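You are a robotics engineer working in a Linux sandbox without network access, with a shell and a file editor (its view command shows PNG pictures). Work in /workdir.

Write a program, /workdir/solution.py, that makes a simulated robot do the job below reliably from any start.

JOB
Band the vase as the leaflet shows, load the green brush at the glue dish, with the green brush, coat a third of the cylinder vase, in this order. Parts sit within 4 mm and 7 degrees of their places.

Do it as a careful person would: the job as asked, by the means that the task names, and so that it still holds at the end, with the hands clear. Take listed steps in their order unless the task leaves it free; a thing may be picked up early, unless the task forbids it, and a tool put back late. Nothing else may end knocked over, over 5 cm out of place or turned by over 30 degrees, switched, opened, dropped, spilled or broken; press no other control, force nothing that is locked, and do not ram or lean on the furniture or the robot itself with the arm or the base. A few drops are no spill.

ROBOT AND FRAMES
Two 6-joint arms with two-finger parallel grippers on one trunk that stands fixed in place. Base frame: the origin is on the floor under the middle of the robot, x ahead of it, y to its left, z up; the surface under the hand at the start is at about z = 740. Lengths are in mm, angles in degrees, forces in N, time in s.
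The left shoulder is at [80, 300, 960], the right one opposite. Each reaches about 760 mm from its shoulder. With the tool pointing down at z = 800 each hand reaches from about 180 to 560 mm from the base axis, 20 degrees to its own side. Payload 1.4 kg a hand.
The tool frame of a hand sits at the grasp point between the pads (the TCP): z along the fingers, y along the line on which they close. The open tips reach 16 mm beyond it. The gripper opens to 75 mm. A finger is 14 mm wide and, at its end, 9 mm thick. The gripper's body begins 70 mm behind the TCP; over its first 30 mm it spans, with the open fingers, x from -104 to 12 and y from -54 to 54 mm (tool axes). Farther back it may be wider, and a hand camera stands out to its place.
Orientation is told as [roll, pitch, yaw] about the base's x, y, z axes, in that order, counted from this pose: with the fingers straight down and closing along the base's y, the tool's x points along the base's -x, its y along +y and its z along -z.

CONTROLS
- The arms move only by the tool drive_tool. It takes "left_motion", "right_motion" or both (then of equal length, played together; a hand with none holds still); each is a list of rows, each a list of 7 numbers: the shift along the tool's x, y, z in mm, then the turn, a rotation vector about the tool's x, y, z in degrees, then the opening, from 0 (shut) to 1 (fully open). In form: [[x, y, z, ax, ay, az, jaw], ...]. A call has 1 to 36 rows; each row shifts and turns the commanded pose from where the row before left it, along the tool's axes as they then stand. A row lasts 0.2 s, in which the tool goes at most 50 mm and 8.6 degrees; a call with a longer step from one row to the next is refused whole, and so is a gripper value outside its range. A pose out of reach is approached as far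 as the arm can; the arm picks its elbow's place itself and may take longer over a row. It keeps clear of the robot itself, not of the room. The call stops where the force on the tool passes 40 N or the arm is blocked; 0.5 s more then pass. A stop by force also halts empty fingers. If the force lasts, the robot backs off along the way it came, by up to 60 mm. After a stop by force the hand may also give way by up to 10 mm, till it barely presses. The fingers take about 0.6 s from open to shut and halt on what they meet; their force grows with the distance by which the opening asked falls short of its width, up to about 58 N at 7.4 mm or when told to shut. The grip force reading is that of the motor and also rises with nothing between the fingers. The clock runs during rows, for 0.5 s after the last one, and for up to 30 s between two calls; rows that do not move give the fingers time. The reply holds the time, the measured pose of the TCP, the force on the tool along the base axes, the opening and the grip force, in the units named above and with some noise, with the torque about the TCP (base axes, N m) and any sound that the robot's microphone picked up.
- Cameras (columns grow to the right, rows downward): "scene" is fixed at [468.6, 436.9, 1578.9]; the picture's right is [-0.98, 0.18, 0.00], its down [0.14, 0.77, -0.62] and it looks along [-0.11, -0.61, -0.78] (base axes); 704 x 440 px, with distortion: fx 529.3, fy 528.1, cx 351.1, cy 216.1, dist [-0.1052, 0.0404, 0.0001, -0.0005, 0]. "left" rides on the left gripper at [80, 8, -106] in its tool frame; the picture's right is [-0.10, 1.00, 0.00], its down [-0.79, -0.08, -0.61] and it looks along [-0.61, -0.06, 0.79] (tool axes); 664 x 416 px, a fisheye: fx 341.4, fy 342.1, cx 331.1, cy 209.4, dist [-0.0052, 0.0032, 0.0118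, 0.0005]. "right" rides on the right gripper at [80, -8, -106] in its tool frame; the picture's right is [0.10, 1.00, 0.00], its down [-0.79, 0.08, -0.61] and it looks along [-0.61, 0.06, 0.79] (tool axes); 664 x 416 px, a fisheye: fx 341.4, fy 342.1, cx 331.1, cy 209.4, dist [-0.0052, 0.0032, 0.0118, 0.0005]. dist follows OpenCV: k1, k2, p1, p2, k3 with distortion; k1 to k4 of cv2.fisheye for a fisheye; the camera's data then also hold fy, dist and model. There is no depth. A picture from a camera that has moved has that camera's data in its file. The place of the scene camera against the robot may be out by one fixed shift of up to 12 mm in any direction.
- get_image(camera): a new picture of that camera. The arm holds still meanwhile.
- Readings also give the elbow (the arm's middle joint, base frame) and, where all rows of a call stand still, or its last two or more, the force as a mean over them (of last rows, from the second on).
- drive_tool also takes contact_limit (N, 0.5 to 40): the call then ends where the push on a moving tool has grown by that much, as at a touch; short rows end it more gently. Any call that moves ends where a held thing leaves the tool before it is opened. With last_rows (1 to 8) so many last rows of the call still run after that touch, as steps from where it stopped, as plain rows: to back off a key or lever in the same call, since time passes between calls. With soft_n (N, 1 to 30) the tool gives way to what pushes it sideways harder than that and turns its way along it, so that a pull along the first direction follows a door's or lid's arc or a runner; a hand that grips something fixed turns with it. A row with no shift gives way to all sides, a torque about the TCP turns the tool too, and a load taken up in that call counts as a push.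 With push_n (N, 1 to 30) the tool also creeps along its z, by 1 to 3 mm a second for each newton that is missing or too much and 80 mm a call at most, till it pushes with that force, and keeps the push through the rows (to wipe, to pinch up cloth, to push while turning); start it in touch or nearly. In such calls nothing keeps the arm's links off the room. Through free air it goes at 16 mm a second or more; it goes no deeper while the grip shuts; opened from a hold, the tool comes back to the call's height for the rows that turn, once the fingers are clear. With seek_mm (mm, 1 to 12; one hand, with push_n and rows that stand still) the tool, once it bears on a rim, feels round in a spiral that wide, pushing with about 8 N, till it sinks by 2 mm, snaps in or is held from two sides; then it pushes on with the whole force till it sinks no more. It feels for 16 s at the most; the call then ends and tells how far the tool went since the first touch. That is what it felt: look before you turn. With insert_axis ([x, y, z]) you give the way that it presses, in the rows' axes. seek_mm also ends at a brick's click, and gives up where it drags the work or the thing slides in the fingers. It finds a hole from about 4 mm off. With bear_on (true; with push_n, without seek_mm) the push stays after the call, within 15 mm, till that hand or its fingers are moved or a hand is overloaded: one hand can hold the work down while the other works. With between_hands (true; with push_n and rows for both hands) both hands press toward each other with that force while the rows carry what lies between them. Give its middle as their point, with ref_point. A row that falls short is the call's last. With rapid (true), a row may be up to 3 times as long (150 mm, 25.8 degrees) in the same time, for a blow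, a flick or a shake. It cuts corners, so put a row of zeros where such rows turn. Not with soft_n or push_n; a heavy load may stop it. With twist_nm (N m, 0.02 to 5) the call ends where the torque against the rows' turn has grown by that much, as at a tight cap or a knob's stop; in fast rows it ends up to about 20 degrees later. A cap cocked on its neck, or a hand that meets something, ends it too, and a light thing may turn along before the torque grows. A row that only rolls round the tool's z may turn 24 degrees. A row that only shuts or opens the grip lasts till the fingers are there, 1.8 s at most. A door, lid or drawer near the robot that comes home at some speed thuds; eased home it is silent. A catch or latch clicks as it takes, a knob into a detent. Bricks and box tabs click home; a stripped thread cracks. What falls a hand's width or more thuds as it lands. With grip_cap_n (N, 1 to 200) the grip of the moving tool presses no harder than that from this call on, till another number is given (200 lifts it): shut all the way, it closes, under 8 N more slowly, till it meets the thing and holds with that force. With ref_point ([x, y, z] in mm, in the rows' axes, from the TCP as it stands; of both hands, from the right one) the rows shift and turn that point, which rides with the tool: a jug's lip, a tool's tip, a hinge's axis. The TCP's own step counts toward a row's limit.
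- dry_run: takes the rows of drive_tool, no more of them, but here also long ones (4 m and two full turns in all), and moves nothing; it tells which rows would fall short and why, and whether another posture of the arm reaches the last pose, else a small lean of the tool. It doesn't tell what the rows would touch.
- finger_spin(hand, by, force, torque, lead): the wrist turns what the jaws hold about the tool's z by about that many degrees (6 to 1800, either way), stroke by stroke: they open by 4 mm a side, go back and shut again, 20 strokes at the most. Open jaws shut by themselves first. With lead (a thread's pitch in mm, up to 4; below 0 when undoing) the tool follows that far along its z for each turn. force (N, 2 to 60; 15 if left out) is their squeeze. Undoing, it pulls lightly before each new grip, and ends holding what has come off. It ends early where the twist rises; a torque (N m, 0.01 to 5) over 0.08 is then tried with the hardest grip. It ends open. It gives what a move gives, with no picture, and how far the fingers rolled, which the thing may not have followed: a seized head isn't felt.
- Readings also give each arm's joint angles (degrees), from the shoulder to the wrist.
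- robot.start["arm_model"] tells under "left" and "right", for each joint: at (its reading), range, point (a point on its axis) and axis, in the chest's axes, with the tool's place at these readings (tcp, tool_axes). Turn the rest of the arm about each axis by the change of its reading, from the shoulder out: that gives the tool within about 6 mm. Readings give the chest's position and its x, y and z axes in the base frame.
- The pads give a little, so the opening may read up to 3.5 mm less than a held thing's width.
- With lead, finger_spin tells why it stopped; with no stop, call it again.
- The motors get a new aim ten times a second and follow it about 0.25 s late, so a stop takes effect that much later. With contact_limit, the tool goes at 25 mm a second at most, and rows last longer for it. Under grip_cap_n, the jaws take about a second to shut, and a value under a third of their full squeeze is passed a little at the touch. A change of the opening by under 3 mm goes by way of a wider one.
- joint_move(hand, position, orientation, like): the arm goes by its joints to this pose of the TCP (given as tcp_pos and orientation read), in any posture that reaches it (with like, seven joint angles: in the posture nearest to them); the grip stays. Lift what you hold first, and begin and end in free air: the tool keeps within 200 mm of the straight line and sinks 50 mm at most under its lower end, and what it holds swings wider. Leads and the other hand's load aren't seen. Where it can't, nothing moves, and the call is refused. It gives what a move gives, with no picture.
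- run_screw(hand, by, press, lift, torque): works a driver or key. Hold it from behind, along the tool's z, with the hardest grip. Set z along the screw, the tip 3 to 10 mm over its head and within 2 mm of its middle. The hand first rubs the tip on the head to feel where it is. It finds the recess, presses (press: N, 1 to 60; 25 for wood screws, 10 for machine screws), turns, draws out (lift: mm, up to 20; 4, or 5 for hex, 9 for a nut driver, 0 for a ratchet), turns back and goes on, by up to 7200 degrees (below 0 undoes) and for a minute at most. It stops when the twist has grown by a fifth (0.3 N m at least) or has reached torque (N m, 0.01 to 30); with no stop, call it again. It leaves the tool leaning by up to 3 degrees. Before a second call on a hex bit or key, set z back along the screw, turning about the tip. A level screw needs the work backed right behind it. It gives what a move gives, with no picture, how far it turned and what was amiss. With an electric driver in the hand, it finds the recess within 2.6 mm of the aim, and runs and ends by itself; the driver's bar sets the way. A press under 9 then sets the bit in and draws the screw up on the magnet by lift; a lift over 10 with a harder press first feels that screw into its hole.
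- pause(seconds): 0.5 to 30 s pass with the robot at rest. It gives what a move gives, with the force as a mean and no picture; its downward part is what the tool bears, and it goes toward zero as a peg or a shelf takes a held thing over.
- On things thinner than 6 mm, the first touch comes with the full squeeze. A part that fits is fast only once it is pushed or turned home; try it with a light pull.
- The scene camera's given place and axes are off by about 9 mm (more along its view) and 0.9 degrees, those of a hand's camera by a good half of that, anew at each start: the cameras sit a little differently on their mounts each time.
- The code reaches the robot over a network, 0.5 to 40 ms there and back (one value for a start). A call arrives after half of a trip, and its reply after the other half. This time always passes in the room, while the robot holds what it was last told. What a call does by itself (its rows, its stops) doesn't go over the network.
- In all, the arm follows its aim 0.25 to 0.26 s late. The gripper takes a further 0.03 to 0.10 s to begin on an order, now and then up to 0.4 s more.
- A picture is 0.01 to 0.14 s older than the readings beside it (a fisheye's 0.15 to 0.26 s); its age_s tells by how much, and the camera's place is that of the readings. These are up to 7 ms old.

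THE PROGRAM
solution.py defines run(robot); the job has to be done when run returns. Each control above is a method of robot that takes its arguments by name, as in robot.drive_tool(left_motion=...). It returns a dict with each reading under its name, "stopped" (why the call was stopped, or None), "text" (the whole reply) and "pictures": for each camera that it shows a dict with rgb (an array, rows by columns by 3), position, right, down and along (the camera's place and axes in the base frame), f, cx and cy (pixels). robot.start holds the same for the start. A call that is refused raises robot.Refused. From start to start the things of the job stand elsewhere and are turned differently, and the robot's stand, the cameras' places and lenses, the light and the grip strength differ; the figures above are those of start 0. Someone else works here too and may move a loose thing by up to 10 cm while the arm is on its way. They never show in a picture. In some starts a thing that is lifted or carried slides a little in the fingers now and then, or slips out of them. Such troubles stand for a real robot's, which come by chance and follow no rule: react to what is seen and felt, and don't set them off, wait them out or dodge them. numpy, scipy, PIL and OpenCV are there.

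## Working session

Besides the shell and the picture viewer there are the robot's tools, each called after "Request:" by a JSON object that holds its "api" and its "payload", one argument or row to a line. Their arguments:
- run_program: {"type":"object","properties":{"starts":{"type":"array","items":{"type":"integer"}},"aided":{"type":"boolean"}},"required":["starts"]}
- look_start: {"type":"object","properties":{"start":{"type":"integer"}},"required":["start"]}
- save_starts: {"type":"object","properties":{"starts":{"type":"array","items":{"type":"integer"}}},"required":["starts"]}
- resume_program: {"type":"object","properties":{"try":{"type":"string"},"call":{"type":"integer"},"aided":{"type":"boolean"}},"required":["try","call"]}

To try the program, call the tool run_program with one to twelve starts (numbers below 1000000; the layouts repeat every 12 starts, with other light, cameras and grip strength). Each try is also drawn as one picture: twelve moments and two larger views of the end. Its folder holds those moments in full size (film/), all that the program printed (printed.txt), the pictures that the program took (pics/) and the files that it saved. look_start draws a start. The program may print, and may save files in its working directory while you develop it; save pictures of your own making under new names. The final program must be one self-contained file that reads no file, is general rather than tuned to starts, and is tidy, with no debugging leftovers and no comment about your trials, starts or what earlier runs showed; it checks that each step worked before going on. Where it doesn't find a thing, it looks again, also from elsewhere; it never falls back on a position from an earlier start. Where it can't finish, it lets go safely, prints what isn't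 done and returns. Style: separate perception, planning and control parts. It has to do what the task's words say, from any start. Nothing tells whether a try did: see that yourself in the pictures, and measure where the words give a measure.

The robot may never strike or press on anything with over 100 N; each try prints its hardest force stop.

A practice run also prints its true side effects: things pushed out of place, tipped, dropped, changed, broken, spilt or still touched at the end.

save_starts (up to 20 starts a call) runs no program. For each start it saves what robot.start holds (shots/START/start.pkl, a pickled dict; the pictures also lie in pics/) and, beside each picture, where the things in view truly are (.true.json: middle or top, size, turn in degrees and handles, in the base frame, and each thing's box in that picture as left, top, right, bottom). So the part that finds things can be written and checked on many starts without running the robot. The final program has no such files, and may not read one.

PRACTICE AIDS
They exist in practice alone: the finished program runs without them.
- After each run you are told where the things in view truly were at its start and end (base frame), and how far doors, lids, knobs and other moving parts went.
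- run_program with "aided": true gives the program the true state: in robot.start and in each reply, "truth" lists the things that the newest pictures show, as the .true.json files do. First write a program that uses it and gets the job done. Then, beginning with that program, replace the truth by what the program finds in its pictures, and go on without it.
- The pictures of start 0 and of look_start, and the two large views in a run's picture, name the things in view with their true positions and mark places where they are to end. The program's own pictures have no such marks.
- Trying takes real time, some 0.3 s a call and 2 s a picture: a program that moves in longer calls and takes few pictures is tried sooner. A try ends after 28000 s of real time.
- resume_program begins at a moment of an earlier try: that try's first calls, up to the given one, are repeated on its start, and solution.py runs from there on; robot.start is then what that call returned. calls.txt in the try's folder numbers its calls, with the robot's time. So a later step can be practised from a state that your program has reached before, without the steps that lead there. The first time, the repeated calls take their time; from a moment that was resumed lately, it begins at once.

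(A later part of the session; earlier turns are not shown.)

```bash
cd /workdir; cat src/60_control.py src/65_hands.py
```

```text
# ======================================================================================
# Control: one arm
# ======================================================================================

ROW_TIME, ROW_SHIFT, ROW_TURN, ROWS_PER_CALL = 0.2, 49.0, 8.4, 36
JOINT_SPEED = np.array([40.0, 30.0, 30.0, 45.0, 45.0, 45.0])
FRICTION = np.array([0.38, 0.0, 0.8, 0.55, 0.62, 0.68])
FRICTION_PER_NM = np.array([0.0, 0.165, 0.0, 0.0, 0.0, 0.0])
RESTING_LEAD = 0.3
LIMIT_RESERVE = np.array([2.0, 2.0, 4.0, 1.2, 3.0, 2.0])
JOINT_GIVE = np.array([0.72, 0.72, 0.72, 5.7, 5.7, 5.7])
SHOULDER, SHOULDER_LAG = 1, 0.45


class Setback(Exception):
    """A step has not gone as planned."""


class Arm:
    """Drives one arm. Its joints stick, so the command has to lead each of them by its friction."""

    def __init__(self, robot, hand, listeners):
        self.robot, self.hand, self.listeners = robot, hand, listeners
        self.joints = self.opening = None
        self.read(robot.start)
        self.command = self.joints
        self.jaw = FULL_OPENING
        self.side = np.zeros(6)
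        self.bias = np.zeros(6)
        self.extra_friction = np.zeros(6)
        self.held = self.in_hand = self.grasp = None
        listeners.append(self.read)

    @property
    def posture(self):
        return Posture(self.hand, self.joints, self.side, self.opening)

    @property
    def angles(self):
        """The joints' angles as they would read without backlash."""
        return self.joints - BACKLASH * self.side

    def read(self, reply):
        joints = solve_joints(self.hand, read_pose(reply, self.hand), slack=30)
        self.joints = self.joints if joints is None else joints
        self.opening = reply[self.hand + "_opening"]

    def friction(self, joints):
        return FRICTION + self.extra_friction + FRICTION_PER_NM * np.abs(gravity_torques(link_frames(self.hand, joints)))

    def offset(self, joints):
        """How far the command has to stand from a posture to hold it, with the load in the hand."""
        if self.held is None:
            return self.bias
        frames = link_frames(self.hand, joints)
        levers = joint_jacobian(frames, self.held.middle(frames[6] @ self.in_hand))[2] / RAD / 1000
        return self.bias + JOINT_GIVE * self.held.weight * levers

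    def rows(self, commands):
        """Rows of drive_tool that pass through these postures, and the posture at the end of each."""
        rows, ends, last = [], [], self.command
        for command in np.clip(commands, JOINT_LOW - LIMIT_RESERVE, JOINT_HIGH + LIMIT_RESERVE):
            whole = difference(tool_pose(self.hand, command), tool_pose(self.hand, last))
            count = math.ceil(1.02 * max(length(whole[:3]) / ROW_SHIFT, length(whole[3:]) / ROW_TURN, 0.1))
            for end in np.linspace(last, command, count + 1)[1:]:
                step = inverse(tool_pose(self.hand, last)) @ tool_pose(self.hand, end)
                rows.append([*step[:3, 3].tolist(), *turn_vector(step[:3, :3]).tolist(), self.jaw / FULL_OPENING])
                ends.append(end)
                last = end
        return rows, ends

    def play(self, commands):
        """Send postures to the robot as they are."""
        rows, ends = self.rows(commands)
        for first in range(0, len(rows), ROWS_PER_CALL):
            batch = slice(first, first + ROWS_PER_CALL)
            try:
                reply = self.robot.drive_tool(**{self.hand + "_motion": rows[batch]})
            except self.robot.Refused as refusal:
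                raise Setback(f"a move of the {self.hand} arm was refused: {refusal}") from refusal
            for listener in self.listeners:
                listener(reply)
            self.command = ends[batch][-1]
            if reply["stopped"]:
                self.command = self.joints
                raise Setback(f"the {self.hand} arm stopped: {reply['stopped']}")
            if "out of reach" in reply["text"]:
                self.take_over(reply)
                raise Setback(f"a move of the {self.hand} arm fell short")

    def take_over(self, reply):
        """Command the arm to where a reply has it, after the robot has changed the command on its own."""
        self.command = self.joints
        with contextlib.suppress(self.robot.Refused):
            self.read(self.robot.joint_move(hand=self.hand, position=reply[self.hand + "_tcp_pos"], orientation=reply[self.hand + "_orientation"]))

    def wait(self, rows=2):
        self.play([self.command] * rows)

    def timed(self, path, speed):
        """A posture for each row along a path, with a gentle start and end, and how each joint is turning there."""
        tools = tool_pose(self.hand, path)
        steps = np.array([difference(b, a) for a, b in zip(tools, tools[1:])])
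        seconds = np.max([np.linalg.norm(steps[:, :3], axis=1) / speed, np.linalg.norm(steps[:, 3:], axis=1) / min(38, speed / 3),
                          (np.abs(np.diff(path, axis=0)) / JOINT_SPEED).max(1)], axis=0)
        clock = np.r_[0, np.cumsum(seconds + 1e-6)]
        count = math.ceil(clock[-1] / ROW_TIME) + (2 if speed > 60 else 0)
        pace = np.minimum(np.minimum(np.arange(count), np.arange(count)[::-1]) + 1, 3 if speed > 60 else 1)
        times = np.r_[0, np.cumsum(pace)] / pace.sum() * clock[-1]
        postures = np.column_stack([np.interp(times, clock, angles) for angles in path.T])
        return postures[1:], np.tanh(np.diff(postures, axis=0) * (count / 0.2) * (pace.mean() / pace)[:, None])

    def follow(self, path, speed=210.0, free=True):
        """Move along a path of postures and come to rest at its end. A move in free air also teaches the arm's sag."""
        postures, turning = self.timed(path, speed)
        friction = self.friction(postures)
        commands = postures + [self.offset(joints) for joints in postures] + (friction + BACKLASH) * turning
        side = np.clip(self.side + turning.sum(0) * 0.5, -1, 1)
        self.side = np.where(np.abs(turning[-1]) > 0.5, np.sign(turning[-1]), side)
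        take_up = path[0] + self.offset(path[0]) + 0.7 * friction[0] * turning[0]
        goal = postures[-1] + BACKLASH * self.side
        self.play([take_up, *commands, commands[-1], goal + self.offset(goal) + RESTING_LEAD * friction[-1] * self.side])
        if free and np.abs(goal - self.joints).max() > 1.5:
            self.wait()
        elif free:
            short = (goal - self.joints) * (np.abs(turning[-1]) > 0.9)
            self.bias = self.bias + 0.5 * short
            self.extra_friction = self.extra_friction + 0.08 * short * self.side

    def wiggle(self, joints, angles):
        """Bring a few joints to their angles in spite of friction, by a swing about them that dies away."""
        centre, swing = self.command.copy(), np.zeros(6)
        centre[joints] = angles + self.offset(self.joints)[joints]
        swing[joints] = self.friction(self.joints)[joints]
        self.side = np.where(swing > 0, 0, self.side)
        self.play([centre + swing * size * (-1) ** k for k, size in enumerate(np.linspace(2.8, 1.0, 12))] + [centre] * 2)

    def turn_shoulder(self, angle):
        """Turn the shoulder alone, slowly, while friction holds the other joints still."""
        lead = math.copysign(self.friction(self.joints)[SHOULDER], angle)
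        start = self.joints[SHOULDER] + self.offset(self.joints)[SHOULDER] + lead
        end = start + angle + math.copysign(SHOULDER_LAG, angle)
        angles = np.r_[np.linspace(start, end, math.ceil(abs(end - start) / 0.35) + 1), end, end - 0.7 * lead]
        commands = np.tile(self.command, (len(angles), 1))
        commands[:, SHOULDER] = angles
        self.side = np.where(np.arange(6) == SHOULDER, np.sign(angle), self.side)
        self.play(commands)

    def grip(self, opening):
        self.jaw = opening
        self.wait()


# ======================================================================================
# Control: both arms and the cameras
# ======================================================================================

class Worker:
    """Looks, and moves the arms through the scene."""

    def __init__(self, robot):
        self.robot, self.scene = robot, Scene()
        self.calibration = self.scene.calibration
        listeners = []
        self.arms = {hand: Arm(robot, hand, listeners) for hand in HANDS}

    def tool(self, hand):
        return self.calibration.tool(self.arms[hand].posture)

    def missing(self):
        held = [arm.held for arm in self.arms.values()]
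        return [kind for kind in KINDS if kind not in self.scene.places and kind not in held]

    def on_tool(self, hand):
        arm = self.arms[hand]
        held = [] if arm.held is None else [carry_balls(arm.in_hand, arm.held.balls)]
        return np.vstack([hand_balls(hand, arm.opening), *held])

    def space(self, hand, without=()):
        other = OTHER[hand]
        other_arm = body_balls(self.calibration.frames(other, self.arms[other].joints), self.on_tool(other))
        solids = self.scene.solids(without) + self.scene.unexplored(self.missing())
        return Space(self.calibration, hand, self.on_tool(hand), self.scene.ground(), solids, other_arm)

    def empty_space(self, hand, without=(), opening=FULL_OPENING):
        """The room for a hand that is open and empty."""
        return replace(self.space(hand, without), on_tool=hand_balls(hand, opening))

    def view_of(self, picture, camera):
        """A picture, placed as well as is known, with the robot's own body marked in it."""
        view = View(picture)
        view.posture = self.arms[camera].posture if camera in HANDS else None
        view.pose = self.calibration.camera(view)[0]
        for hand, arm in self.arms.items():
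            if hand == camera:
                for hull in gripper_hulls(hand, arm.opening):
                    view.hide(carry(self.tool(hand), hull))
            else:
                view.hide_behind_balls(body_balls(self.calibration.frames(hand, arm.joints), hand_balls(hand, arm.opening)))
        view.hide_behind_boxes([solid for solid in TRUNK if not solid.round])
        return view

    def look(self, camera, learn=True):
        """A new view. What it shows of the board improves the calibration, unless that is to hold still."""
        view = self.view_of(self.robot.get_image(camera=camera)["pictures"][camera], camera)
        if learn and self.calibration.board_settled:
            self.calibration.learn(view)
        return view

    def try_go(self, hand, postures, space=None):
        """Go to the first of some postures to which there is a clear way."""
        space = space or self.space(hand)
        for joints in itertools.islice(postures, 5):
            path = None if joints is None else space.route(self.arms[hand].angles, joints)
            if path is not None:
                self.arms[hand].follow(path)
                return True
        return False

    def go(self, hand, tool):
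        if not self.try_go(hand, [self.calibration.joints_for(hand, tool, slack=1.5)]):
            raise Setback(f"there is no clear way for the {hand} hand")

    def slide(self, hand, tool, speed=50.0, free=True):
        """Move the tool in a straight line, to one pose or through several."""
        path, space = [self.arms[hand].angles], self.space(hand)
        for corner in np.reshape(tool, (-1, 4, 4)):
            leg = space.line(path[-1], corner, 3)
            if leg is None:
                raise Setback(f"the {hand} hand cannot reach that far")
            path.extend(leg[1:])
        self.arms[hand].follow(np.array(path), speed, free)

    def reach(self, hand, tool, speed=40.0, within=2.0):
        """Slide to a pose, and once more if the joints have stuck short of it."""
        self.slide(hand, tool, speed)
        if length(difference(self.tool(hand), tool)[:3]) > within:
            self.slide(hand, tool, speed / 2, free=False)

    def withdraw(self, hand, distance):
        """Draw a hand back along its fingers, as far as it can up to a distance."""
        space, arm = self.space(hand), self.arms[hand]
        for share in (1.0, 0.7, 0.4):
            path = space.line(arm.angles, backed_off(self.tool(hand), share * distance))
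            if path is not None and space.clearance(path[-1]) > min(space.clearance(path[0]), 5):
                return arm.follow(path, 80)

    def back_out(self, hand):
        """Take a hand that is near something straight away from it. A part may be on its seat, so it only goes up."""
        space, arm, tool = self.space(hand), self.arms[hand], self.tool(hand)
        gap = space.clearance(arm.angles)
        ways = [Z] if arm.held in (PEDESTAL, *SEATS) else [-tool[:3, 2], Z]
        for way, distance in itertools.product(ways, (90, 130, 50)):
            path = space.line(arm.angles, shifted(tool, distance * way))
            if gap < 20 and path is not None and space.clearance(path[-1]) > max(gap + 3, -5 if arm.held else -math.inf):
                return arm.follow(path, 70)

    def is_parked(self, hand):
        return length(difference(self.tool(hand), parking_pose(hand))[:3]) < 25

    def park(self, hand):
        if not self.is_parked(hand):
            self.go(hand, parking_pose(hand))

    def park_both(self):
        """Park the hands in whichever order leaves them a way."""
        with contextlib.suppress(Setback):
            self.park("left")
        self.park("right")
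        self.park("left")

    def look_at(self, hand, point, distance, elevation, space=None):
        """A view of a point from about this distance and height, or None where the hand cannot get one."""
        space = space or self.space(hand)
        return self.look(hand) if self.try_go(hand, viewpoints(space, point, distance, elevation)) else None

    def descent(self, hand, point):
        """How a point on the tool moves per degree of each joint, and per mm that the shoulder alone lowers it."""
        slopes = joint_jacobian(self.calibration.frames(hand, self.arms[hand].joints), point)[:3]
        return slopes, slopes[:, SHOULDER] / -slopes[2, SHOULDER]

    def nudge(self, hand, point, shift, within):
        """Shift a point on the tool sideways, by tenths of a mm, counted across the way that it will descend."""
        arm = self.arms[hand]
        on_tool, goal = local(self.tool(hand), point), point + shift
        slopes, downward = self.descent(hand, point)
        across = np.c_[np.eye(2), downward[:2]]
        pairs = ([3, 4], [2, 4], [3, 0], [2, 0])
        joints = next((pair for pair in pairs if np.linalg.svd(across @ slopes[:, pair])[1][-1] > 1.3), pairs[-1])
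        trim = np.zeros(2)
        for _ in range(3):
            miss = across @ (goal - carry(self.tool(hand), on_tool))
            if length(miss) < within:
                break
            angles = arm.angles[joints] + np.linalg.solve(across @ slopes[:, joints], miss)
            arm.wiggle(joints, angles + trim)
            trim += 0.6 * (angles - arm.angles[joints])

    def lower(self, hand, point, distance):
        """Lower a point on the tool by the shoulder alone, till it is there or meets something. Tells how far it went."""
        on_tool, travel = local(self.tool(hand), point), 0.0
        for _ in range(3):
            self.arms[hand].turn_shoulder((travel - distance) / self.descent(hand, point)[0][2, SHOULDER])
            before, travel = travel, point[2] - carry(self.tool(hand), on_tool)[2]
            if (distance - travel) * np.sign(distance) < 3 or abs(travel - before) < 1.5:
                break
        return travel
```

```bash
cd /workdir; cat src/70_assembly.py src/80_coating.py
```

```text
# ======================================================================================
# The job: finding the things and putting the vase together
# ======================================================================================

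LAST_GAP, FIRST_DEPTH = 10.0, 12.0


class Builder(Worker):
    """Finds things, takes them and seats them."""

    def begin(self):
        """Learn how the cameras sit, clear the view and find the board roughly."""
        pictures = self.robot.start["pictures"]
        for hand, arm in self.arms.items():
            self.calibration.find_mount(View(pictures[hand]), arm.posture)
        views = [self.view_of(picture, camera) for camera, picture in pictures.items()]
        for hand in HANDS:
            with contextlib.suppress(Setback):
                self.slide(hand, parking_pose(hand), 200)
        self.calibration.expect_board(views + [self.look("scene")])

    def locate(self):
        """Look around, round by round, until no thing is missing."""
        views = []
        for looks in lookouts(self.calibration.board, self.scene.last_seen(self.missing())):
            for hand, point, distance, elevation in looks:
                self.park(OTHER[hand])
                views.append(self.look_at(hand, point, distance, elevation))
            self.park(hand)
            views = [view for view in views if view is not None] + [self.look("scene")]
            if not self.calibration.board_settled or sum(map(self.calibration.revise, views)) < 2:
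                self.calibration.settle_board(views)
                for view in views:
                    self.calibration.revise(view)
            self.scene.find(views, self.missing())
            if not self.missing():
                return
        raise Setback("the " + " and the ".join(kind.name for kind in self.missing()) + " cannot be found")

    def confirm(self, views, kind, spread=None):
        if not self.scene.confirm(views, kind, spread):
            raise Setback(f"the {kind.name} is not where it was")

    def holder_of(self, kind):
        return next((hand for hand, arm in self.arms.items() if arm.held is kind), None)

    def close_on(self, kind, grasp, spread=None):
        """Come up to a thing, looking on the way, and grip it."""
        hand, arm = grasp.hand, self.arms[grasp.hand]

        def aim():
            return self.scene.places[kind] @ inverse(grasp.in_hand)

        arm.grasp = grasp
        arm.grip(grasp.opening)
        self.go(hand, backed_off(aim(), grasp.stand_off))
        self.confirm([self.look(hand)], kind, spread)
        self.slide(hand, backed_off(aim(), 0.55 * grasp.stand_off), 60)
        self.confirm([self.look(hand)], kind, spread)
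        self.reach(hand, aim())
        arm.grip(0)
        place = self.scene.lift(kind)
        if abs(arm.opening - grasp.width) > 3.5:
            raise Setback(f"the fingers have not closed on the {kind.name}")
        arm.held, arm.in_hand = kind, squared(kind, inverse(self.tool(hand)) @ place, grasp)

    def take(self, kind, grasp):
        self.close_on(kind, grasp)
        self.slide(grasp.hand, shifted(self.tool(grasp.hand), LIFT * Z), free=False)
        self.check_grip(grasp.hand)

    def check_grip(self, hand, view=None):
        """See how the held thing sits in the fingers."""
        arm = self.arms[hand]
        in_hand = self.scene.in_hand([view or self.look(hand, learn=False)], arm.held, self.tool(hand), arm.in_hand, arm.grasp.spread)
        if in_hand is None:
            raise Setback(f"the {arm.held.name} does not sit in the fingers as it should")
        arm.in_hand = in_hand

    def release(self, hand):
        """Open the fingers, and believe the thing to stay where it is."""
        arm = self.arms[hand]
        self.scene.places[arm.held] = self.tool(hand) @ arm.in_hand
        arm.held = None
        arm.grip(arm.grasp.opening)

    def fetch(self, kind):
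        """Take a part so that it can be seated, after moving it first if it lies too awkwardly."""
        for moved in (False, True):
            self.park_both()
            grasp = plan_grasp(self.scene, kind, self.scene.places[kind], clasps(kind), self.empty_space)
            if grasp is not None:
                return self.take(kind, grasp)
            if not moved:
                self.move(kind)
        raise Setback(f"no hand can take the {kind.name}")

    def move(self, kind):
        """Stand a round thing on a better place."""
        self.park_both()
        plan = plan_move(self.scene, kind, self.empty_space)
        if plan is None:
            raise Setback(f"no hand can move the {kind.name} to a better place")
        grasp, site = plan
        self.take(kind, grasp)
        self.set_down(grasp.hand, [site])

    def set_down(self, hand, sites):
        """Stand a held round thing on the first of some level places that will do."""
        arm = self.arms[hand]
        kind, space = arm.held, self.empty_space(hand, opening=arm.grasp.opening)
        for site in sites:
            effort, spin = best_arrival(space, arm.in_hand, site, 0)
            if effort < math.inf:
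                break
        else:
            raise Setback(f"the {kind.name} cannot be set down")
        self.go(hand, shifted(spun(site, spin), HOVER * Z) @ inverse(arm.in_hand))
        self.check_grip(hand)
        self.slide(hand, shifted(spun(site, spin), -3 * Z) @ inverse(arm.in_hand), 25, free=False)
        self.release(hand)
        self.scene.places[kind] = self.scene.levelled(self.scene.places[kind])
        self.withdraw(hand, 80)
        self.confirm([self.look(hand)], kind)

    def watch(self, hand, point, tools):
        """Have a hand look at a point from the side, out of the way of some poses of the other hand."""
        space, other = self.space(hand), self.space(OTHER[hand])
        busy = [other.balls_at(joints) for joints in map(other.joints_for, tools) if joints is not None]
        view = self.look_at(hand, point, 230, 20, replace(space, other_arm=np.vstack([space.other_arm, *busy])))
        if view is None:
            raise Setback(f"the {hand} hand finds no place to watch from")
        return view

    def line_up(self, hand, approach, aside):
        """Bring a held part square over its seat, or as far aside of it as asked. Gives its foot and the gap that is left."""
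        doubt = 4.0
        for _ in range(8):
            measured = approach.measure({camera: self.look(camera, learn=False) for camera in HANDS}, self.tool(hand), doubt)
            if measured is None:
                raise Setback(f"the {approach.kind.name} and its seat are not both to be seen")
            (offset, lean), doubt = measured, 2.0
            self.arms[hand].in_hand = approach.seen[hand][0]
            part = self.tool(hand) @ self.arms[hand].in_hand
            foot, gap = part[:3, 3], -offset[2]
            downward = self.descent(hand, foot)[1]
            miss = offset + aside - gap * downward
            if length(lean) > 2.0 or length(miss) > 4.0 or not 4 < gap < 18:
                self.slide(hand, nudged(part, np.r_[offset + aside - LAST_GAP * downward, lean]) @ inverse(part) @ self.tool(hand), 25)
            elif length(miss) > approach.seat.slack:
                self.nudge(hand, foot, miss, 0.6 * approach.seat.slack)
            else:
                break
        return foot, gap

    def insert(self, hand, approach):
        """Lower a part into the mouth of its seat, trying a little to each side if it stands on the rim. Gives its depth."""
        outward = direction(bearing_from(hand, self.tool(hand)[:3, 3]))
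        for aside in (0 * Z, 0 * Z, outward, -outward, np.cross(Z, outward), np.cross(outward, Z)):
            foot, gap = self.line_up(hand, approach, aside * approach.seat.slack)
            travel = self.lower(hand, foot, gap + FIRST_DEPTH)
            if travel > gap + 5.5:
                return travel - gap
            self.lower(hand, foot - travel * Z, -LAST_GAP)
        raise Setback(f"the {approach.kind.name} does not go into its seat")

    def seat(self, kind):
        """Put a part on its base, under the eyes of both hands."""
        if self.holder_of(kind) is None:
            self.fetch(kind)
        hand, seat = self.holder_of(kind), SEATS[kind]
        arm, watcher = self.arms[hand], OTHER[hand]
        mouth, depth = seat_of(self.scene, kind, arm.in_hand)
        effort, spin = best_arrival(self.empty_space(hand, [VASE]), arm.in_hand, mouth, depth)
        if effort == math.inf:
            self.set_down(hand, free_sites(self.scene, kind, mouth)[:30:3])
            raise Setback(f"the {kind.name} cannot be brought to its seat in this grip")

        def tool_at(height):
            return spun(self.scene.places[seat.base], spin) @ pose(position=(seat.mouth + height) * Z) @ inverse(arm.in_hand)

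        self.go(hand, tool_at(HOVER))
        self.check_grip(hand)
        self.confirm([self.watch(watcher, mouth[:3, 3], [tool_at(-depth), backed_off(tool_at(-depth), 80)])], seat.base)
        entered = self.insert(hand, Approach(self.scene, kind, arm.in_hand))
        home = depth + (2 if depth >= seat.mouth - seat.rest else 0)
        self.slide(hand, shifted(self.tool(hand), (entered - home) * mouth[:3, 2]), 30, free=False)
        self.release(hand)
        self.withdraw(hand, 85)
        views = [self.look(hand), self.look_at(watcher, carry(self.scene.places[seat.base], (seat.rest + 15) * Z), 240, 25)]
        if not self.scene.check_seat([view for view in views if view], kind):
            raise Setback(f"the {kind.name} does not sit in its place")


# ======================================================================================
# The job: working with the brush
# ======================================================================================

PASSING_SPREAD = {HELPER: (0.5, 3.0, 4.0, 1.2, 4.0, 1.2), PAINTER: (4.0, 4.0, 4.0, 1.5, 3.0, 1.5)}
SIDE_VIEW_SPREAD = (3.0, 0.3, 5.0, 0.3, 4.0, 1.0)
CLOSE_UP_SPREAD = np.array([4.0, 4.0, 3.0, 0.5, 0.5, 0.0])
STROKES_PER_DIP, MOST_SWEEPS = 10, 3
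SHARE_PER_LOAD, SHARE_WANTED = 0.27, 0.37
TINT_OF_GLUE, FADING_PER_LOAD, FADING_WHEN_SPENT = 0.55, 0.172, 0.25


class Coat:
    """How far the coating has come. Glue does not show on the glass, so its share is reckoned from how the bristles fade."""

    def __init__(self):
        self.share, self.sweeps, self.harder = 0.0, 0, 0.0
        self.to_do, self.unreckoned = [], []
        self.strokes_left = 0
        self.dry = self.full = None

    @property
    def finished(self):
        return self.share > SHARE_WANTED or (self.sweeps >= MOST_SWEEPS and not self.to_do and not self.unreckoned)

    def refill(self, tint):
        """Note the bristles' tint after a dip. Tells whether they have taken up glue."""
        if tint < (self.dry + TINT_OF_GLUE if self.full is None else self.full - 0.03):
            return False
        self.full, self.strokes_left = tint, STROKES_PER_DIP
        return True

    def reckon(self, tint):
        """Count the glue that has gone since the last dip. Stripes that cannot have got their part are to be brushed again."""
        fading = (self.full - tint) / (self.full - self.dry)
        used = float(np.clip(fading / FADING_PER_LOAD, 0, 1))
        self.share += used * SHARE_PER_LOAD
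        if fading > FADING_WHEN_SPENT:
            self.to_do = self.unreckoned[-3:] + self.to_do
        elif self.sweeps == 1 and self.harder < 4 and used < 0.04 * (len(self.unreckoned) - 2):
            self.to_do, self.harder = self.unreckoned + self.to_do, self.harder + 2.5
        self.unreckoned = []


class Painter(Builder):
    """Takes the brush, loads it, coats the vase and puts the brush back."""

    def __init__(self, robot):
        super().__init__(robot)
        self.coat, self.brush_home, self.measured_grip = Coat(), None, None

    def take_brush(self):
        """Bring the brush into the painter's grasp, by way of the helper's."""
        if self.holder_of(BRUSH) is None:
            self.park_both()
            place = self.scene.places[BRUSH]
            self.brush_home = place if self.brush_home is None else self.brush_home
            grasps = cross_grasps(self.scene, place, self.empty_space)
            grasp = next((grasp for grasp in grasps[:8] if plan_handover(grasp, pen_grasps(), self.empty_space)), None)
            if grasp is None:
                raise Setback("no hand can take the brush")
            self.take(BRUSH, grasp)
        self.measured_grip, self.coat.strokes_left = None, 0
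        self.hand_over(HELPER, pen_grasps())

    def hand_over(self, giver, grasps):
        arm = self.arms[giver]
        self.park(OTHER[giver])
        plan = plan_handover(replace(arm.grasp, in_hand=arm.in_hand), grasps, self.empty_space)
        if plan is None:
            raise Setback("the brush cannot be passed from hand to hand")
        frame, grasp = plan
        self.go(giver, frame @ inverse(arm.in_hand))
        self.check_grip(giver)
        self.scene.places[BRUSH] = self.tool(giver) @ arm.in_hand
        self.close_on(BRUSH, grasp, spread_about(self.tool(giver), PASSING_SPREAD[giver], self.scene.places[BRUSH]))
        arm.held = None
        arm.grip(arm.grasp.opening)
        self.withdraw(giver, arm.grasp.stand_off + 15)
        self.park(giver)
        self.check_grip(grasp.hand)

    def tip(self, tool):
        return tool @ tip_frame(self.arms[PAINTER].in_hand)

    def grip_is_known(self):
        """Whether the brush still sits as it was measured; its own hand's camera cannot tell how far it sticks out."""
        tail = -BRUSH_TIP * X
        return self.measured_grip is not None and length(carry(self.arms[PAINTER].in_hand, tail) - carry(self.measured_grip, tail)) < 5

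    def examine(self):
        """Show the brush to the helper's camera, which sees from the side how it sits in the fingers. Gives the bristles' tint."""
        arm = self.arms[PAINTER]
        self.park(HELPER)
        if not self.try_go(PAINTER, showing_postures(self.space(PAINTER), arm.in_hand)):
            raise Setback("the brush cannot be shown to the other hand")
        tint = None
        for elevation in (15, 35):
            view = self.look_at(HELPER, carry(self.tool(PAINTER) @ arm.in_hand, 35 * X), 250, elevation)
            seen = None if view is None else self.scene.from_aside(view, arm.posture, BRUSH, arm.in_hand, SIDE_VIEW_SPREAD)
            if seen is not None:
                view, arm.in_hand = seen
                tint = bristle_tint(view, self.tool(PAINTER) @ arm.in_hand)
            if tint is not None:
                break
        self.park(HELPER)
        if tint is None:
            raise Setback("the brush is not to be seen in the fingers")
        self.check_grip(PAINTER)
        self.measured_grip = arm.in_hand
        return tint

    def reckon(self):
        self.coat.reckon(self.examine())

    def load(self):
        """Dip the bristles to the floor of the dish, and see that they have taken up glue."""
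        if self.coat.dry is None:
            self.coat.dry = self.examine()
        elif not self.grip_is_known():
            self.examine()
        for deeper in (1, 4):
            self.dip(deeper)
            if self.coat.refill(self.examine()):
                return
        raise Setback("the brush has not taken up glue")

    def dip(self, deeper):
        arm = self.arms[PAINTER]
        tip = plan_dip(self.space(PAINTER), arm.in_hand, self.scene.places[DISH])
        if tip is None:
            raise Setback("the brush cannot reach into the dish")

        def tool_at(height):
            return shifted(self.scene.places[DISH] @ tip, height * Z) @ inverse(tip_frame(arm.in_hand))

        self.go(PAINTER, tool_at(ABOVE_DISH))
        view = self.look(PAINTER)
        self.confirm([view], DISH)
        self.check_grip(PAINTER, view)
        self.slide(PAINTER, [tool_at(DISH_HEIGHT + 8), tool_at(-deeper)], 40, free=False)
        arm.wait(5)
        self.slide(PAINTER, tool_at(ABOVE_DISH), 50, free=False)

    def press_at(self, stroke, height, way_in):
        """Slide the tip to a height on the vase and press it on, till it has pushed the glass away or is held back by it."""
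        vase = self.scene.places[VASE]
        for harder in (0, 3):
            aim = stroke.pressing(self.arms[PAINTER].in_hand, vase, height, self.coat.harder + harder)
            self.slide(PAINTER, [*way_in, aim], 40, free=False)
            aimed, reached = (length(local(vase, self.tip(tool)[:3, 3])[:2]) for tool in (aim, self.tool(PAINTER)))
            if reached < VASE.radius - 1.5 or reached > aimed + 6:
                return
            way_in = []

    def brush_stripe(self):
        """Brush the next stripe from top to bottom. Every other sweep round the vase runs between the stripes of the one before."""
        arm, coat = self.arms[PAINTER], self.coat
        if not coat.to_do:
            coat.to_do = plan_sweep(self.space(PAINTER), arm.in_hand, self.scene.places[VASE], coat.sweeps % 2 * STRIPE / 2)
            coat.sweeps += 1
            if not coat.to_do:
                raise Setback("the brush cannot reach the vase")
        stroke = plan_stroke(self.space(PAINTER), arm.in_hand, self.scene.places[VASE], coat.to_do.pop(0))

        def way_out(height):
            return stroke.way_out(arm.in_hand, self.scene.places[VASE], height)

        if stroke.effort < math.inf:
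            self.go(PAINTER, way_out(STROKE_TOP)[-1])
            view = self.look(PAINTER, learn=False)
            self.confirm([view], VASE, CLOSE_UP_SPREAD)
            self.check_grip(PAINTER, view)
            coat.unreckoned.append(stroke.azimuth)
            coat.strokes_left -= 1
            self.press_at(stroke, STROKE_TOP, way_out(STROKE_TOP)[:1])
            self.press_at(stroke, STROKE_BOTTOM, [])
            self.slide(PAINTER, way_out(STROKE_BOTTOM), 70, free=False)
        if not coat.to_do or not self.grip_is_known():
            coat.strokes_left = 0

    def put_brush_back(self):
        """Lay the brush where it was first found, or else on its rests."""
        self.park_both()
        for place in (self.brush_home, self.calibration.board @ BRUSH_ON_RESTS):
            grasps = cross_grasps(self.scene, place, self.empty_space)
            if grasps:
                break
        else:
            raise Setback("there is no place for the brush")
        if self.holder_of(BRUSH) == PAINTER:
            self.hand_over(PAINTER, grasps[:3])
        arm = self.arms[HELPER]
        self.go(HELPER, shifted(place, LIFT * Z) @ inverse(arm.in_hand))
        self.check_grip(HELPER, self.look(HELPER))
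        self.slide(HELPER, shifted(place, -1 * Z) @ inverse(arm.in_hand), 30, free=False)
        self.release(HELPER)
        self.withdraw(HELPER, 70)
        self.confirm([self.look(HELPER)], BRUSH)
```

```bash
cd /workdir; cat src/90_run.py; cat exp/debug.py; cat tools/mk.sh tools/build.py tools/lg.sh
```

```text
# ======================================================================================
# The job: its steps in their order
# ======================================================================================

MOST_SETBACKS = 14


class Job(Painter):
    def __init__(self, robot):
        super().__init__(robot)
        self.inspected = False

    def steps(self):
        """Each step's name, whether it is done, and what does it."""
        scene, coat, tower = self.scene, self.coat, self.scene.tower()
        standing = VASE in tower or PEDESTAL in tower and is_good_site(scene, scene.places[PEDESTAL])
        yield "find the things", not self.missing(), self.locate
        yield "stand the pedestal within reach", standing, lambda: self.build(self.move, PEDESTAL)
        for kind in SEATS:
            yield f"seat the {kind.name}", kind in tower, lambda kind=kind: self.build(self.seat, kind)
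        yield "take the brush", coat.finished or self.holder_of(BRUSH) == PAINTER, self.take_brush
        yield "see how much glue has gone on", coat.strokes_left > 0 or not coat.unreckoned, self.reckon
        yield "load the brush", coat.finished or coat.strokes_left > 0, self.load
        yield "coat a third of the vase", coat.finished, self.brush_stripe
        yield "put the brush back", self.holder_of(BRUSH) is None, self.put_brush_back
        yield "check the banded vase", self.inspected, self.inspect

    def build(self, action, kind):
        """Do a step of the assembly, which needs free hands."""
        self.inspected = False
        self.put_away(keep=kind if kind is not PEDESTAL else None)
        action(kind)

    def put_away(self, keep=None):
        for hand, arm in self.arms.items():
            if arm.held is BRUSH:
                self.put_brush_back()
            elif arm.held not in (None, keep):
                self.set_down(hand, free_sites(self.scene, arm.held, self.tool(hand))[:30:3])

    def inspect(self):
        """See that the vase and its bands still sit as they should."""
        self.park_both()
        views = [self.look_at(HELPER, VASE.middle(self.scene.places[VASE]), 280, 25) or self.look("scene")]
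        self.confirm(views, PEDESTAL)
        for kind in (WIDE_BAND, LIPPED_BAND):
            if not self.scene.check_seat(views, kind):
                raise Setback(f"the {kind.name} does not sit in its place")
        self.inspected = True

    def recover(self):
        """After a setback: note what has left the fingers, and get the hands clear."""
        for hand, arm in self.arms.items():
            with contextlib.suppress(Setback):
                arm.wait()
            if arm.held is not None and abs(arm.opening - arm.grasp.width) > 4.5:
                self.scene.lose(arm.held, self.tool(hand) @ arm.in_hand)
                arm.held = None
            self.scene.places.pop(arm.held, None)
        for hand, arm in self.arms.items():
            with contextlib.suppress(Setback):
                if arm.held is None and arm.jaw == 0:
                    arm.grip(arm.grasp.opening)
                self.back_out(hand)

    def work(self):
        setbacks = 0
        while setbacks < MOST_SETBACKS:
            name, action = next(((name, action) for name, done, action in self.steps() if not done), (None, None))
            if action is None:
                break
            try:
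                action()
            except Setback as setback:
                setbacks += 1
                print(f"Setback in '{name}': {setback}.")
                self.recover()
        self.finish()

    def finish(self):
        """Let go of what is still held, get the hands clear and say how the job stands."""
        undone = [name for name, done, _ in self.steps() if not done]
        with contextlib.suppress(Setback):
            self.put_away()
        with contextlib.suppress(Setback):
            self.park_both()
        if not undone and self.coat.share < 1 / 3:
            undone.append("coat a third of the vase")
        print("Not done: " + "; ".join(undone) + "." if undone else "The vase is banded and coated, and the brush is back.")
        print(f"By the glue that has left the bristles, about {self.coat.share:.0%} of the vase is coated.")


def run(robot):
    job = Job(robot)
    job.begin()
    job.work()


# ---------------------------------------------------------------- debugging harness
import pickle, copyreg, os, time, functools, traceback
np.set_printoptions(precision=2, suppress=True, linewidth=220)
RESUME = None; PEEK = False; STOP_AFTER = None
class _P(pickle.Pickler):
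    def persistent_id(s, o):
        if isinstance(o, Kind): return 'K' + o.name
        if isinstance(o, Logged): return 'robot'
        if isinstance(o, type) and o.__module__ == Job.__module__: return 'C' + o.__name__
def dump(o, f):
    with open(f, 'wb') as h: _P(h).dump(o)
class Logged:
    def __init__(s, robot): s.robot = robot; s.start = robot.start; s.Refused = robot.Refused; s.count = 0; s.t = 0; s.truth = {}; s.last = robot.start; s.pics = 0
    def __getattr__(s, name):
        def call(**kw):
            r = getattr(s.robot, name)(**kw); s.count += 1; s.t = r.get('time_s', s.t); s.last = r
            for t in r.get('truth') or []: s.truth[t['name']] = t
            if r.get('stopped'): log('STOP', r['stopped'])
            if 'out of reach' in r.get('text', ''): log('SHORT', ' | '.join(l for l in r['text'].splitlines() if not l.startswith(('left_', 'right_', 'chest'))))
            if name == 'drive_tool' and any(w in r.get('text', '') for w in ('thud', 'sound', 'click')): log('SOUND', [l for l in r['text'].splitlines() if 'thud' in l or 'sound' in l])
            return r
        return call
import json; MOVES = open('moves.jsonl', 'w')
R = None; DEPTH = [0]; SHOTS = []; LOG = open('log.txt', 'w')
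def brief(v):
    if isinstance(v, Kind): return v.name
    if isinstance(v, Stroke): return f'S{v.azimuth}/{v.grazing}/{v.slope}'
    if isinstance(v, Match): return f'M({brief(v.pose)} s{v.support:.2f} n{v.seen})'
    if isinstance(v, View): return f'V{getattr(v, "n", "")}'
    if isinstance(v, np.ndarray) and v.shape == (4, 4): return f'<{v[0,3]:.1f},{v[1,3]:.1f},{v[2,3]:.1f} t{min(tilt_of(v), 180 - tilt_of(v)):.1f} y{heading(v[:3,0]):.0f}>'
    if isinstance(v, np.ndarray): return str(v) if v.size <= 8 else f'arr{v.shape}'
    if isinstance(v, float): return f'{v:.2f}'
    if isinstance(v, (list, tuple)): return '(' + ' '.join(map(brief, v[:8])) + ')'
    if isinstance(v, dict): return '{' + ' '.join(f'{brief(k)}:{brief(x)}' for k, x in v.items()) + '}'
    if isinstance(v, (str, int, bool, type(None), np.bool_)): return str(v)
    if isinstance(v, Grasp): return f'Grasp({v.hand} tilt{180 - tilt_of(v.in_hand):.0f} {v.in_hand[:3,3]} off{v.stand_off:.0f} open{v.opening:.0f})'
    return type(v).__name__
def log(*a): print(f'{R.count:4d} {R.t:6.1f} ' + ' ' * DEPTH[0] + ' '.join(map(brief, a)), file=LOG, flush=True)
def trace(owner, name, enter=False, after=None, args=True):
    f = getattr(owner, name) if not isinstance(owner, dict) else owner[name]
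    @functools.wraps(f)
    def g(*a, **k):
        shown = [x for x in a if not isinstance(x, (Worker, Scene, Approach, Space))] if args else []
        if enter: log('>', name, *shown)
        DEPTH[0] += 1; t = time.process_time()
        try: r = f(*a, **k)
        finally: DEPTH[0] -= 1
        t = time.process_time() - t
        if not enter or r is not None: log(name, *([] if enter else shown), '=', r, *(after(*a) if after else []), *([f'cpu{t:.1f}'] if t > 1 and not enter else []))
        return r
    owner.__setitem__(name, g) if isinstance(owner, dict) else setattr(owner, name, g)
def truth_of(*names):
    return [f"{k.split()[0][:4]}:{t['centre']}t{t['tilt']}" for k, t in R.truth.items() if any(n in k for n in names)]
_look = Worker.look
def look(self, camera, learn=True):
    v = _look(self, camera, learn); v.n = len(SHOTS)
    SHOTS.append(dict(n=R.count, cam=camera, pose=v.pose, postures={h: vars(a.posture) for h, a in self.arms.items()}, tools={h: self.tool(h) for h in HANDS}, truth=R.last.get('truth'), label='',
                      places={k.name: p for k, p in self.scene.places.items()}, held={h: (a.held.name, a.in_hand) for h, a in self.arms.items() if a.held}, board=self.calibration.board))
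    log('look', camera, v, *(truth_of(*[a.held.name.split()[0] if a.held is not VASE else 'cylinder' for a in self.arms.values() if a.held], 'cylinder', 'pedestal') if R.truth and not learn else []))
    return v
Worker.look = look
_learn = Calibration.learn
def learn(self, view):
    ok = _learn(self, view)
    if not ok: log('  (board not matched)')
    return ok
Calibration.learn = learn
def install():
    for n in ('locate', 'take', 'seat', 'set_down', 'recover', 'line_up', 'watch', 'withdraw', 'release', 'begin', 'close_on', 'hand_over', 'load', 'examine', 'dip', 'brush_stripe', 'put_brush_back', 'inspect', 'insert', 'back_out', 'take_brush', 'move') + tuple(globals().get('MORE', ())):
        if hasattr(Job, n): trace(Job, n, enter=True)
    for n in ('go', 'slide'): trace(Worker, n, after=lambda s, h, T, *a: ['err', difference(s.tool(h), np.reshape(T, (-1, 4, 4))[-1]), 'q', s.arms[h].joints.round()])
    trace(Worker, 'nudge'); trace(Worker, 'lower'); trace(Arm, 'grip', after=lambda s, *a: [s.opening])
    trace(Scene, 'find', after=lambda s, *a: [s.places]); trace(Scene, 'check_seat', after=lambda s, v, k, *a: [s.places.get(k)]); trace(Scene, 'in_hand'); trace(Approach, 'measure')
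    trace(Calibration, 'settle_board', after=lambda s, *a: [s.board]); trace(Scene, 'confirm', after=lambda s, v, k, *a: [s.places.get(k)]); trace(Calibration, 'find_mount', after=lambda s, *a: [s.mount_support], args=False)
    g = globals()
    for n in ('search', 'plan_grasp', 'find_board', 'plan_handover', 'plan_dip', 'bristle_tint', 'plan_sweep') + tuple(g.get('MORE_FUNCTIONS', ())):
        if n != 'best_arrival': trace(g, n, args=False)
    _press = Painter.press_at
    def press_at(self, stroke, height, way):
        r = _press(self, stroke, height, way); p = local(self.scene.places[VASE], self.tip(self.tool('left'))[:3, 3])
        log('PRESS', stroke.azimuth, stroke.grazing, stroke.slope, height, 'sunk', VASE.radius - length(p[:2]), 'z', p[2], 'az', heading(self.tip(self.tool('left'))[:3, 3] - self.scene.places[VASE][:3, 3]) % 360)
        if PEEK:
            self.look('left', learn=False); b, v = (next(t for k, t in R.truth.items() if n in k) for n in ('green', 'cylinder'))
            along = self.tip(self.tool('left'))[:3, 0]; tip = np.array(b['centre']) + 106 * (direction(b['yaw']) * length(along[:2]) + along[2] * Z) - v['centre']
            log('TRUE', f"az {heading(tip) % 360:.0f} r {length(tip[:2]):.1f} z {tip[2] + 72.5:.0f} vase yaw {v['yaw']} tilt {v['tilt']} own az {(heading(tip) - v['yaw']) % 360:.0f} graze {wrap(b['yaw'] - heading(tip)):.0f}")
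        return r
    Painter.press_at = press_at
    trace(Coat, 'reckon', after=lambda s, *a: [vars(s)]); trace(Coat, 'refill', after=lambda s, *a: [vars(s)])
    _tint = g['bristle_tint']
    def tint(view, brush):
        log('RAW', view.sample(view.rgb, view.project(carry(brush, box_points(range(86, 102), range(-5, 6), [0])))).mean(0) * view.white, view.white); return _tint(view, brush)
    g['bristle_tint'] = tint
    _follow = Arm.follow
    def follow(self, path, speed=210.0, free=True):
        b, x = self.bias, self.extra_friction; turning = self.timed(path, speed)[1][-1]; _follow(self, path, speed, free)
        print(json.dumps(dict(n=R.count, hand=self.hand, speed=speed, free=free, held=self.held and self.held.name, **{k: np.round(v, 3).tolist() for k, v in dict(start=path[0], goal=path[-1], got=self.joints, side=self.side, turning=turning, bias=b, extra=x, command=self.command).items()})), file=MOVES, flush=True)
    Arm.follow = follow
    _align_thing = align_thing
    def at(views, kind, *a, **k):
        m = _align_thing(views, kind, *a, **k); log('.', views, kind, m); return m
    g['align_thing'] = at
    _steps = Job.steps
    def steps(self):
        save(self); dump(self, f'state_{R.count}.pkl'); log('== state saved')
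        if STOP_AFTER and STOP_AFTER(self): raise RuntimeError('stop')
        yield from _steps(self)
    Job.steps = steps
def save(job): pickle.dump((SHOTS, [], job.calibration.__dict__), open('shots.pkl', 'wb'))
def load_job(path):
    class U(pickle.Unpickler):
        def persistent_load(s, p): return R if p == 'robot' else globals()[p[1:]] if p[0] == 'C' else next(k for k in KINDS if k.name == p[1:])
    return U(open(path, 'rb')).load()
def upgrade(job):
    if not hasattr(job.scene, 'seated'):
        job.scene.seated = {k for k in SEATS}
        for k, seat in SEATS.items(): job.scene.places[k] = job.scene.places[seat.base] @ pose(position=seat.rest * Z)
    if 'sweeps' not in vars(getattr(job, 'coat', job)): job.coat = Coat()
    for k, v in dict(coat=Coat(), brush_home=None, measured_grip=None, inspected=False).items(): vars(job).setdefault(k, v)
_print = print
def run(robot):
    global R, print
    R = Logged(robot); install()
    def print(*a, **k):
        if 'file' not in k: log('PRINT', *a)
        _print(*a, **k)
    job = None
    try:
        if RESUME:
            job = load_job(RESUME); upgrade(job); R.count = int(RESUME.split('_')[-1][:-4])
        else:
            job = Job(R); job.begin()
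        job.work()
    except Exception:
        log(traceback.format_exc()); _print(traceback.format_exc()[-700:])
    finally:
        if job: save(job); log('END', job.scene.places); _print('sim time', R.t, 'calls', R.count, 'pics', len(SHOTS), 'cpu', round(time.process_time()))
#!/bin/bash
# mk.sh 'python lines to append'  -> debug solution.py
cd /workdir; printf '%s\n' "$@" > /tmp/extra.py; python tools/build.py exp/debug.py /tmp/extra.py && python -m pyflakes solution.py 2>/dev/null | head; python -c "compile(open('/workdir/solution.py').read(), 's', 'exec')"
import sys, glob
# build.py [extra files...]  -> solution.py ; without extras the final program
parts=[open(f).read() for f in sorted(glob.glob('/workdir/src/*.py'))+sys.argv[1:]]
open('/workdir/solution.py','w').write(''.join(parts))
#!/bin/bash
# lg.sh RUN from to [width] : log lines of calls from..to without the match lines
awk -v a=$2 -v b=$3 '$1>=a && $1<=b' /workdir/runs/$1*/log.txt | grep -v "state saved" | { if [ -z "$ALL" ]; then grep -v "^ *[0-9]* *[0-9.]* *\. "; else cat; fi; } | cut -c1-${4:-230}
```

```bash
cd /workdir; for s in 60 61 62 63 64 65 66 67 68 69 70 71; do echo "== $s"; grep -h "Setback\|Not done\|coated" runs/033_start$s/printed.txt | cut -c1-170; done; grep -h "SOUND" runs/033_start*/log.txt | cut -c1-200; cat tools/grips.py; cat tools/show.py
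```

```text
== 60
Setback in 'seat the wide band': the fingers have not closed on the wide band.
Setback in 'seat the wide band': a move of the right arm fell short.
Setback in 'seat the wide band': a move of the right arm fell short.
Setback in 'seat the wide band': a move of the right arm fell short.
Setback in 'seat the wide band': a move of the right arm fell short.
Not done: seat the wide band; seat the lipped band; take the brush; load the brush; coat a third of the vase; check the banded vase.
By the glue that has left the bristles, about 0% of the vase is coated.
== 61
Setback in 'seat the vase': a move of the right arm fell short.
Setback in 'seat the vase': a move of the right arm fell short.
Setback in 'check the banded vase': the wide band does not sit in its place.
Setback in 'seat the wide band': no hand can move the wide band to a better place.
Setback in 'seat the wide band': no hand can move the wide band to a better place.
Not done: seat the wide band; check the banded vase.
By the glue that has left the bristles, about 41% of the vase is coated.
== 62
Setback in 'seat the vase': the vase and its seat are not both to be seen.
Setback in 'seat the vase': the vase and its seat are not both to be seen.
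Setback in 'seat the vase': the vase and its seat are not both to be seen.
Setback in 'seat the vase': the vase and its seat are not both to be seen.
Setback in 'seat the vase': the vase and its seat are not both to be seen.
Not done: seat the vase; seat the wide band; seat the lipped band; take the brush; load the brush; coat a third of the vase; check the banded vase.
By the glue that has left the bristles, about 0% of the vase is coated.
== 63
Setback in 'seat the lipped band': the lipped band and its seat are not both to be seen.
Setback in 'seat the lipped band': the lipped band does not sit in its place.
== 64
Setback in 'seat the vase': the vase and its seat are not both to be seen.
Setback in 'take the brush': the right arm stopped: stopped in row 1 (right hand): the force on the tool passed its limit at 40 N (the readings are from after the stop); 
Setback in 'take the brush': the fingers have not closed on the brush.
Setback in 'take the brush': no hand can take the brush.
Setback in 'take the brush': no hand can take the brush.
Not done: take the brush; load the brush; coat a third of the vase; check the banded vase.
By the glue that has left the bristles, about 0% of the vase is coated.
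== 65
Setback in 'stand the pedestal within reach': the right arm stopped: stopped in row 12 (right hand): the held thing left the tool; the commanded pose is now the measured 
Setback in 'seat the vase': the right arm stopped: stopped in row 25 (right hand): the arm was blocked; the commanded pose is now the measured one.
Setback in 'seat the vase': the vase and its seat are not both to be seen.
Setback in 'seat the vase': the pedestal is not where it was.
Setback in 'seat the wide band': the fingers have not closed on the wide band.
Not done: find the things; seat the wide band; seat the lipped band; take the brush; load the brush; coat a third of the vase; check the banded vase.
By the glue that has left the bristles, about 0% of the vase is coated.
== 66
Setback in 'check the banded vase': the wide band does not sit in its place.
Setback in 'seat the wide band': no hand can move the wide band to a better place.
Setback in 'seat the wide band': no hand can move the wide band to a better place.
Setback in 'seat the wide band': no hand can move the wide band to a better place.
Setback in 'seat the wide band': no hand can move the wide band to a better place.
Not done: seat the wide band; check the banded vase.
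By the glue that has left the bristles, about 38% of the vase is coated.
== 67
Setback in 'coat a third of the vase': the brush does not sit in the fingers as it should.
Setback in 'coat a third of the vase': the brush does not sit in the fingers as it should.
Setback in 'coat a third of the vase': the brush does not sit in the fingers as it should.
Setback in 'see how much glue has gone on': the brush does not sit in the fingers as it should.
Setback in 'load the brush': the brush does not sit in the fingers as it should.
Not done: load the brush; coat a third of the vase; put the brush back; check the banded vase.
By the glue that has left the bristles, about 0% of the vase is coated.
== 68
Setback in 'seat the lipped band': the lipped band does not sit in the fingers as it should.
Setback in 'check the banded vase': the wide band does not sit in its place.
== 69
Setback in 'seat the wide band': the wide band is not where it was.
Setback in 'seat the wide band': a move of the right arm fell short.
Setback in 'load the brush': the left arm stopped: stopped in row 9 (left hand): the held thing left the tool; the commanded pose is now the measured one.
Setback in 'take the brush': no hand can take the brush.
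Setback in 'take the brush': no hand can take the brush.
Not done: take the brush; load the brush; coat a third of the vase; check the banded vase.
By the glue that has left the bristles, about 8% of the vase is coated.
== 70
Setback in 'coat a third of the vase': the brush does not sit in the fingers as it should.
Setback in 'coat a third of the vase': the left arm stopped: stopped in row 9 (left hand): the held thing left the tool; the commanded pose is now the measured one.
Setback in 'take the brush': no hand can take the brush.
Setback in 'take the brush': no hand can take the brush.
Setback in 'take the brush': no hand can take the brush.
Not done: take the brush; coat a third of the vase; check the banded vase.
By the glue that has left the bristles, about 10% of the vase is coated.
== 71
 213  377.6    SOUND (heard: thud)
 236  500.4    SOUND (heard: thud)
 274  612.4   SOUND (heard: thud)
# grips.py RUN : believed against true pose of held things at each picture
import sys; exec(open('/workdir/tools/dev.py').read())
shots = pickle.load(open(glob.glob(f'/workdir/runs/{sys.argv[1]}*')[0] + '/shots.pkl', 'rb'))[0]
KEY = {'pedestal': 'pedestal', 'vase': 'cylinder', 'wide band': 'wide', 'lipped band': 'lipped', 'brush': 'green'}
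off = np.zeros(3); last = None
for k, s in enumerate(shots):
    T = {t['name']: t for t in s['truth'] or []}
    b = next((t for n, t in T.items() if 'board' in n), None)
    if b: off = np.r_[s['board'][:2, 3] - b['centre'][:2], 0]
    for h, (name, H) in s['held'].items():
        t = next((t for n, t in T.items() if KEY[name] in n and 'leaflet' not in n and 'board' not in n), None)
        if t is None: continue
        kind = next(x for x in KINDS if x.name == name); P = s['tools'][h] @ H
        c = local(s['tools'][h], np.array(t['centre']) + off); line = f"{name[:6]:6} {h[0]} true in tool {c.round(0)} believed {kind.middle(H).round(0)} tilt {t['tilt']:.0f}/{min(tilt_of(P), 180 - tilt_of(P)):.0f}" + (f" yaw {t['yaw']:.0f}/{heading(P[:3,0]):.0f}" if name == 'brush' else '')
        key = (name, h, c, t['tilt'] - min(tilt_of(P), 180 - tilt_of(P)))
        if last is None or last[:2] != key[:2] or length(last[2] - c) > 3.5 or abs(last[3] - key[3]) > 4 or len(sys.argv) > 2: print(f"V{k} n{s['n']}", line, "open", s["postures"][h]["opening"]); last = key
# show.py RUN out.png scale size  n[:what] ...   : views with the believed outlines (red) and the true ones (green), cropped around a thing
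exec(open('/workdir/tools/dev.py').read())
KN = dict(pedestal=PEDESTAL, vase=VASE, wide=WIDE_BAND, lipped=LIPPED_BAND, brush=BRUSH, dish=DISH)
def views_of(run, wanted):
    folder = glob.glob(f'/workdir/runs/{run}*')[0]; shots = pickle.load(open(folder + '/shots.pkl', 'rb'))[0]; ns = {shots[k]['n'] for k in wanted}
    vs, C = load_run(folder, lambda s: s['n'] in ns); by = {v.shot['n']: v for v in vs}
    out = [by[shots[k]['n']] for k in wanted]
    for v in out:
        v.places = {k: v.shot['places'][k.name] for k in KINDS if k.name in v.shot['places']}
        for h, (n, H) in v.shot['held'].items(): v.places[next(k for k in KINDS if k.name == n)] = v.shot['tools'][h] @ H
    return out
if __name__ == '__main__':
    run, out, s, size = sys.argv[1], sys.argv[2], int(sys.argv[3]), int(sys.argv[4]); tiles = []
    specs = [a.split(':') for a in sys.argv[5:]]
    for v, sp in zip(views_of(run, [int(a[0]) for a in specs]), specs):
        im = canvas(v, s)
        if len(sp) < 4 or sp[3] != 'raw':
            for k, P in v.places.items():
                if k is not LEAFLET: draw(im, v, shape_among([k], v.places), P, s, (0, 0, 255), 0.8)
        if len(sp) > 1: im = around(im, v, carry(v.places[KN[sp[1]]], (float(sp[2]) if len(sp) > 2 else 0) * (X if sp[1] == 'brush' else Z)), s, size)
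        im = im.copy(); cv2.putText(im, f'V{sp[0]} {v.cam}', (4, 16), 0, 0.55, (0, 255, 255), 1); tiles.append(im)
    cols = max(1, min(len(tiles), 1500 // tiles[0].shape[1])); H, W = max(t.shape[0] for t in tiles), max(t.shape[1] for t in tiles)
    tiles = [cv2.copyMakeBorder(t, 0, H - t.shape[0], 0, W - t.shape[1], 0) for t in tiles]; tiles += [tiles[0] * 0] * (-len(tiles) % cols)
    cv2.imwrite(out, np.vstack([np.hstack(tiles[k:k + cols]) for k in range(0, len(tiles), cols)]))
```

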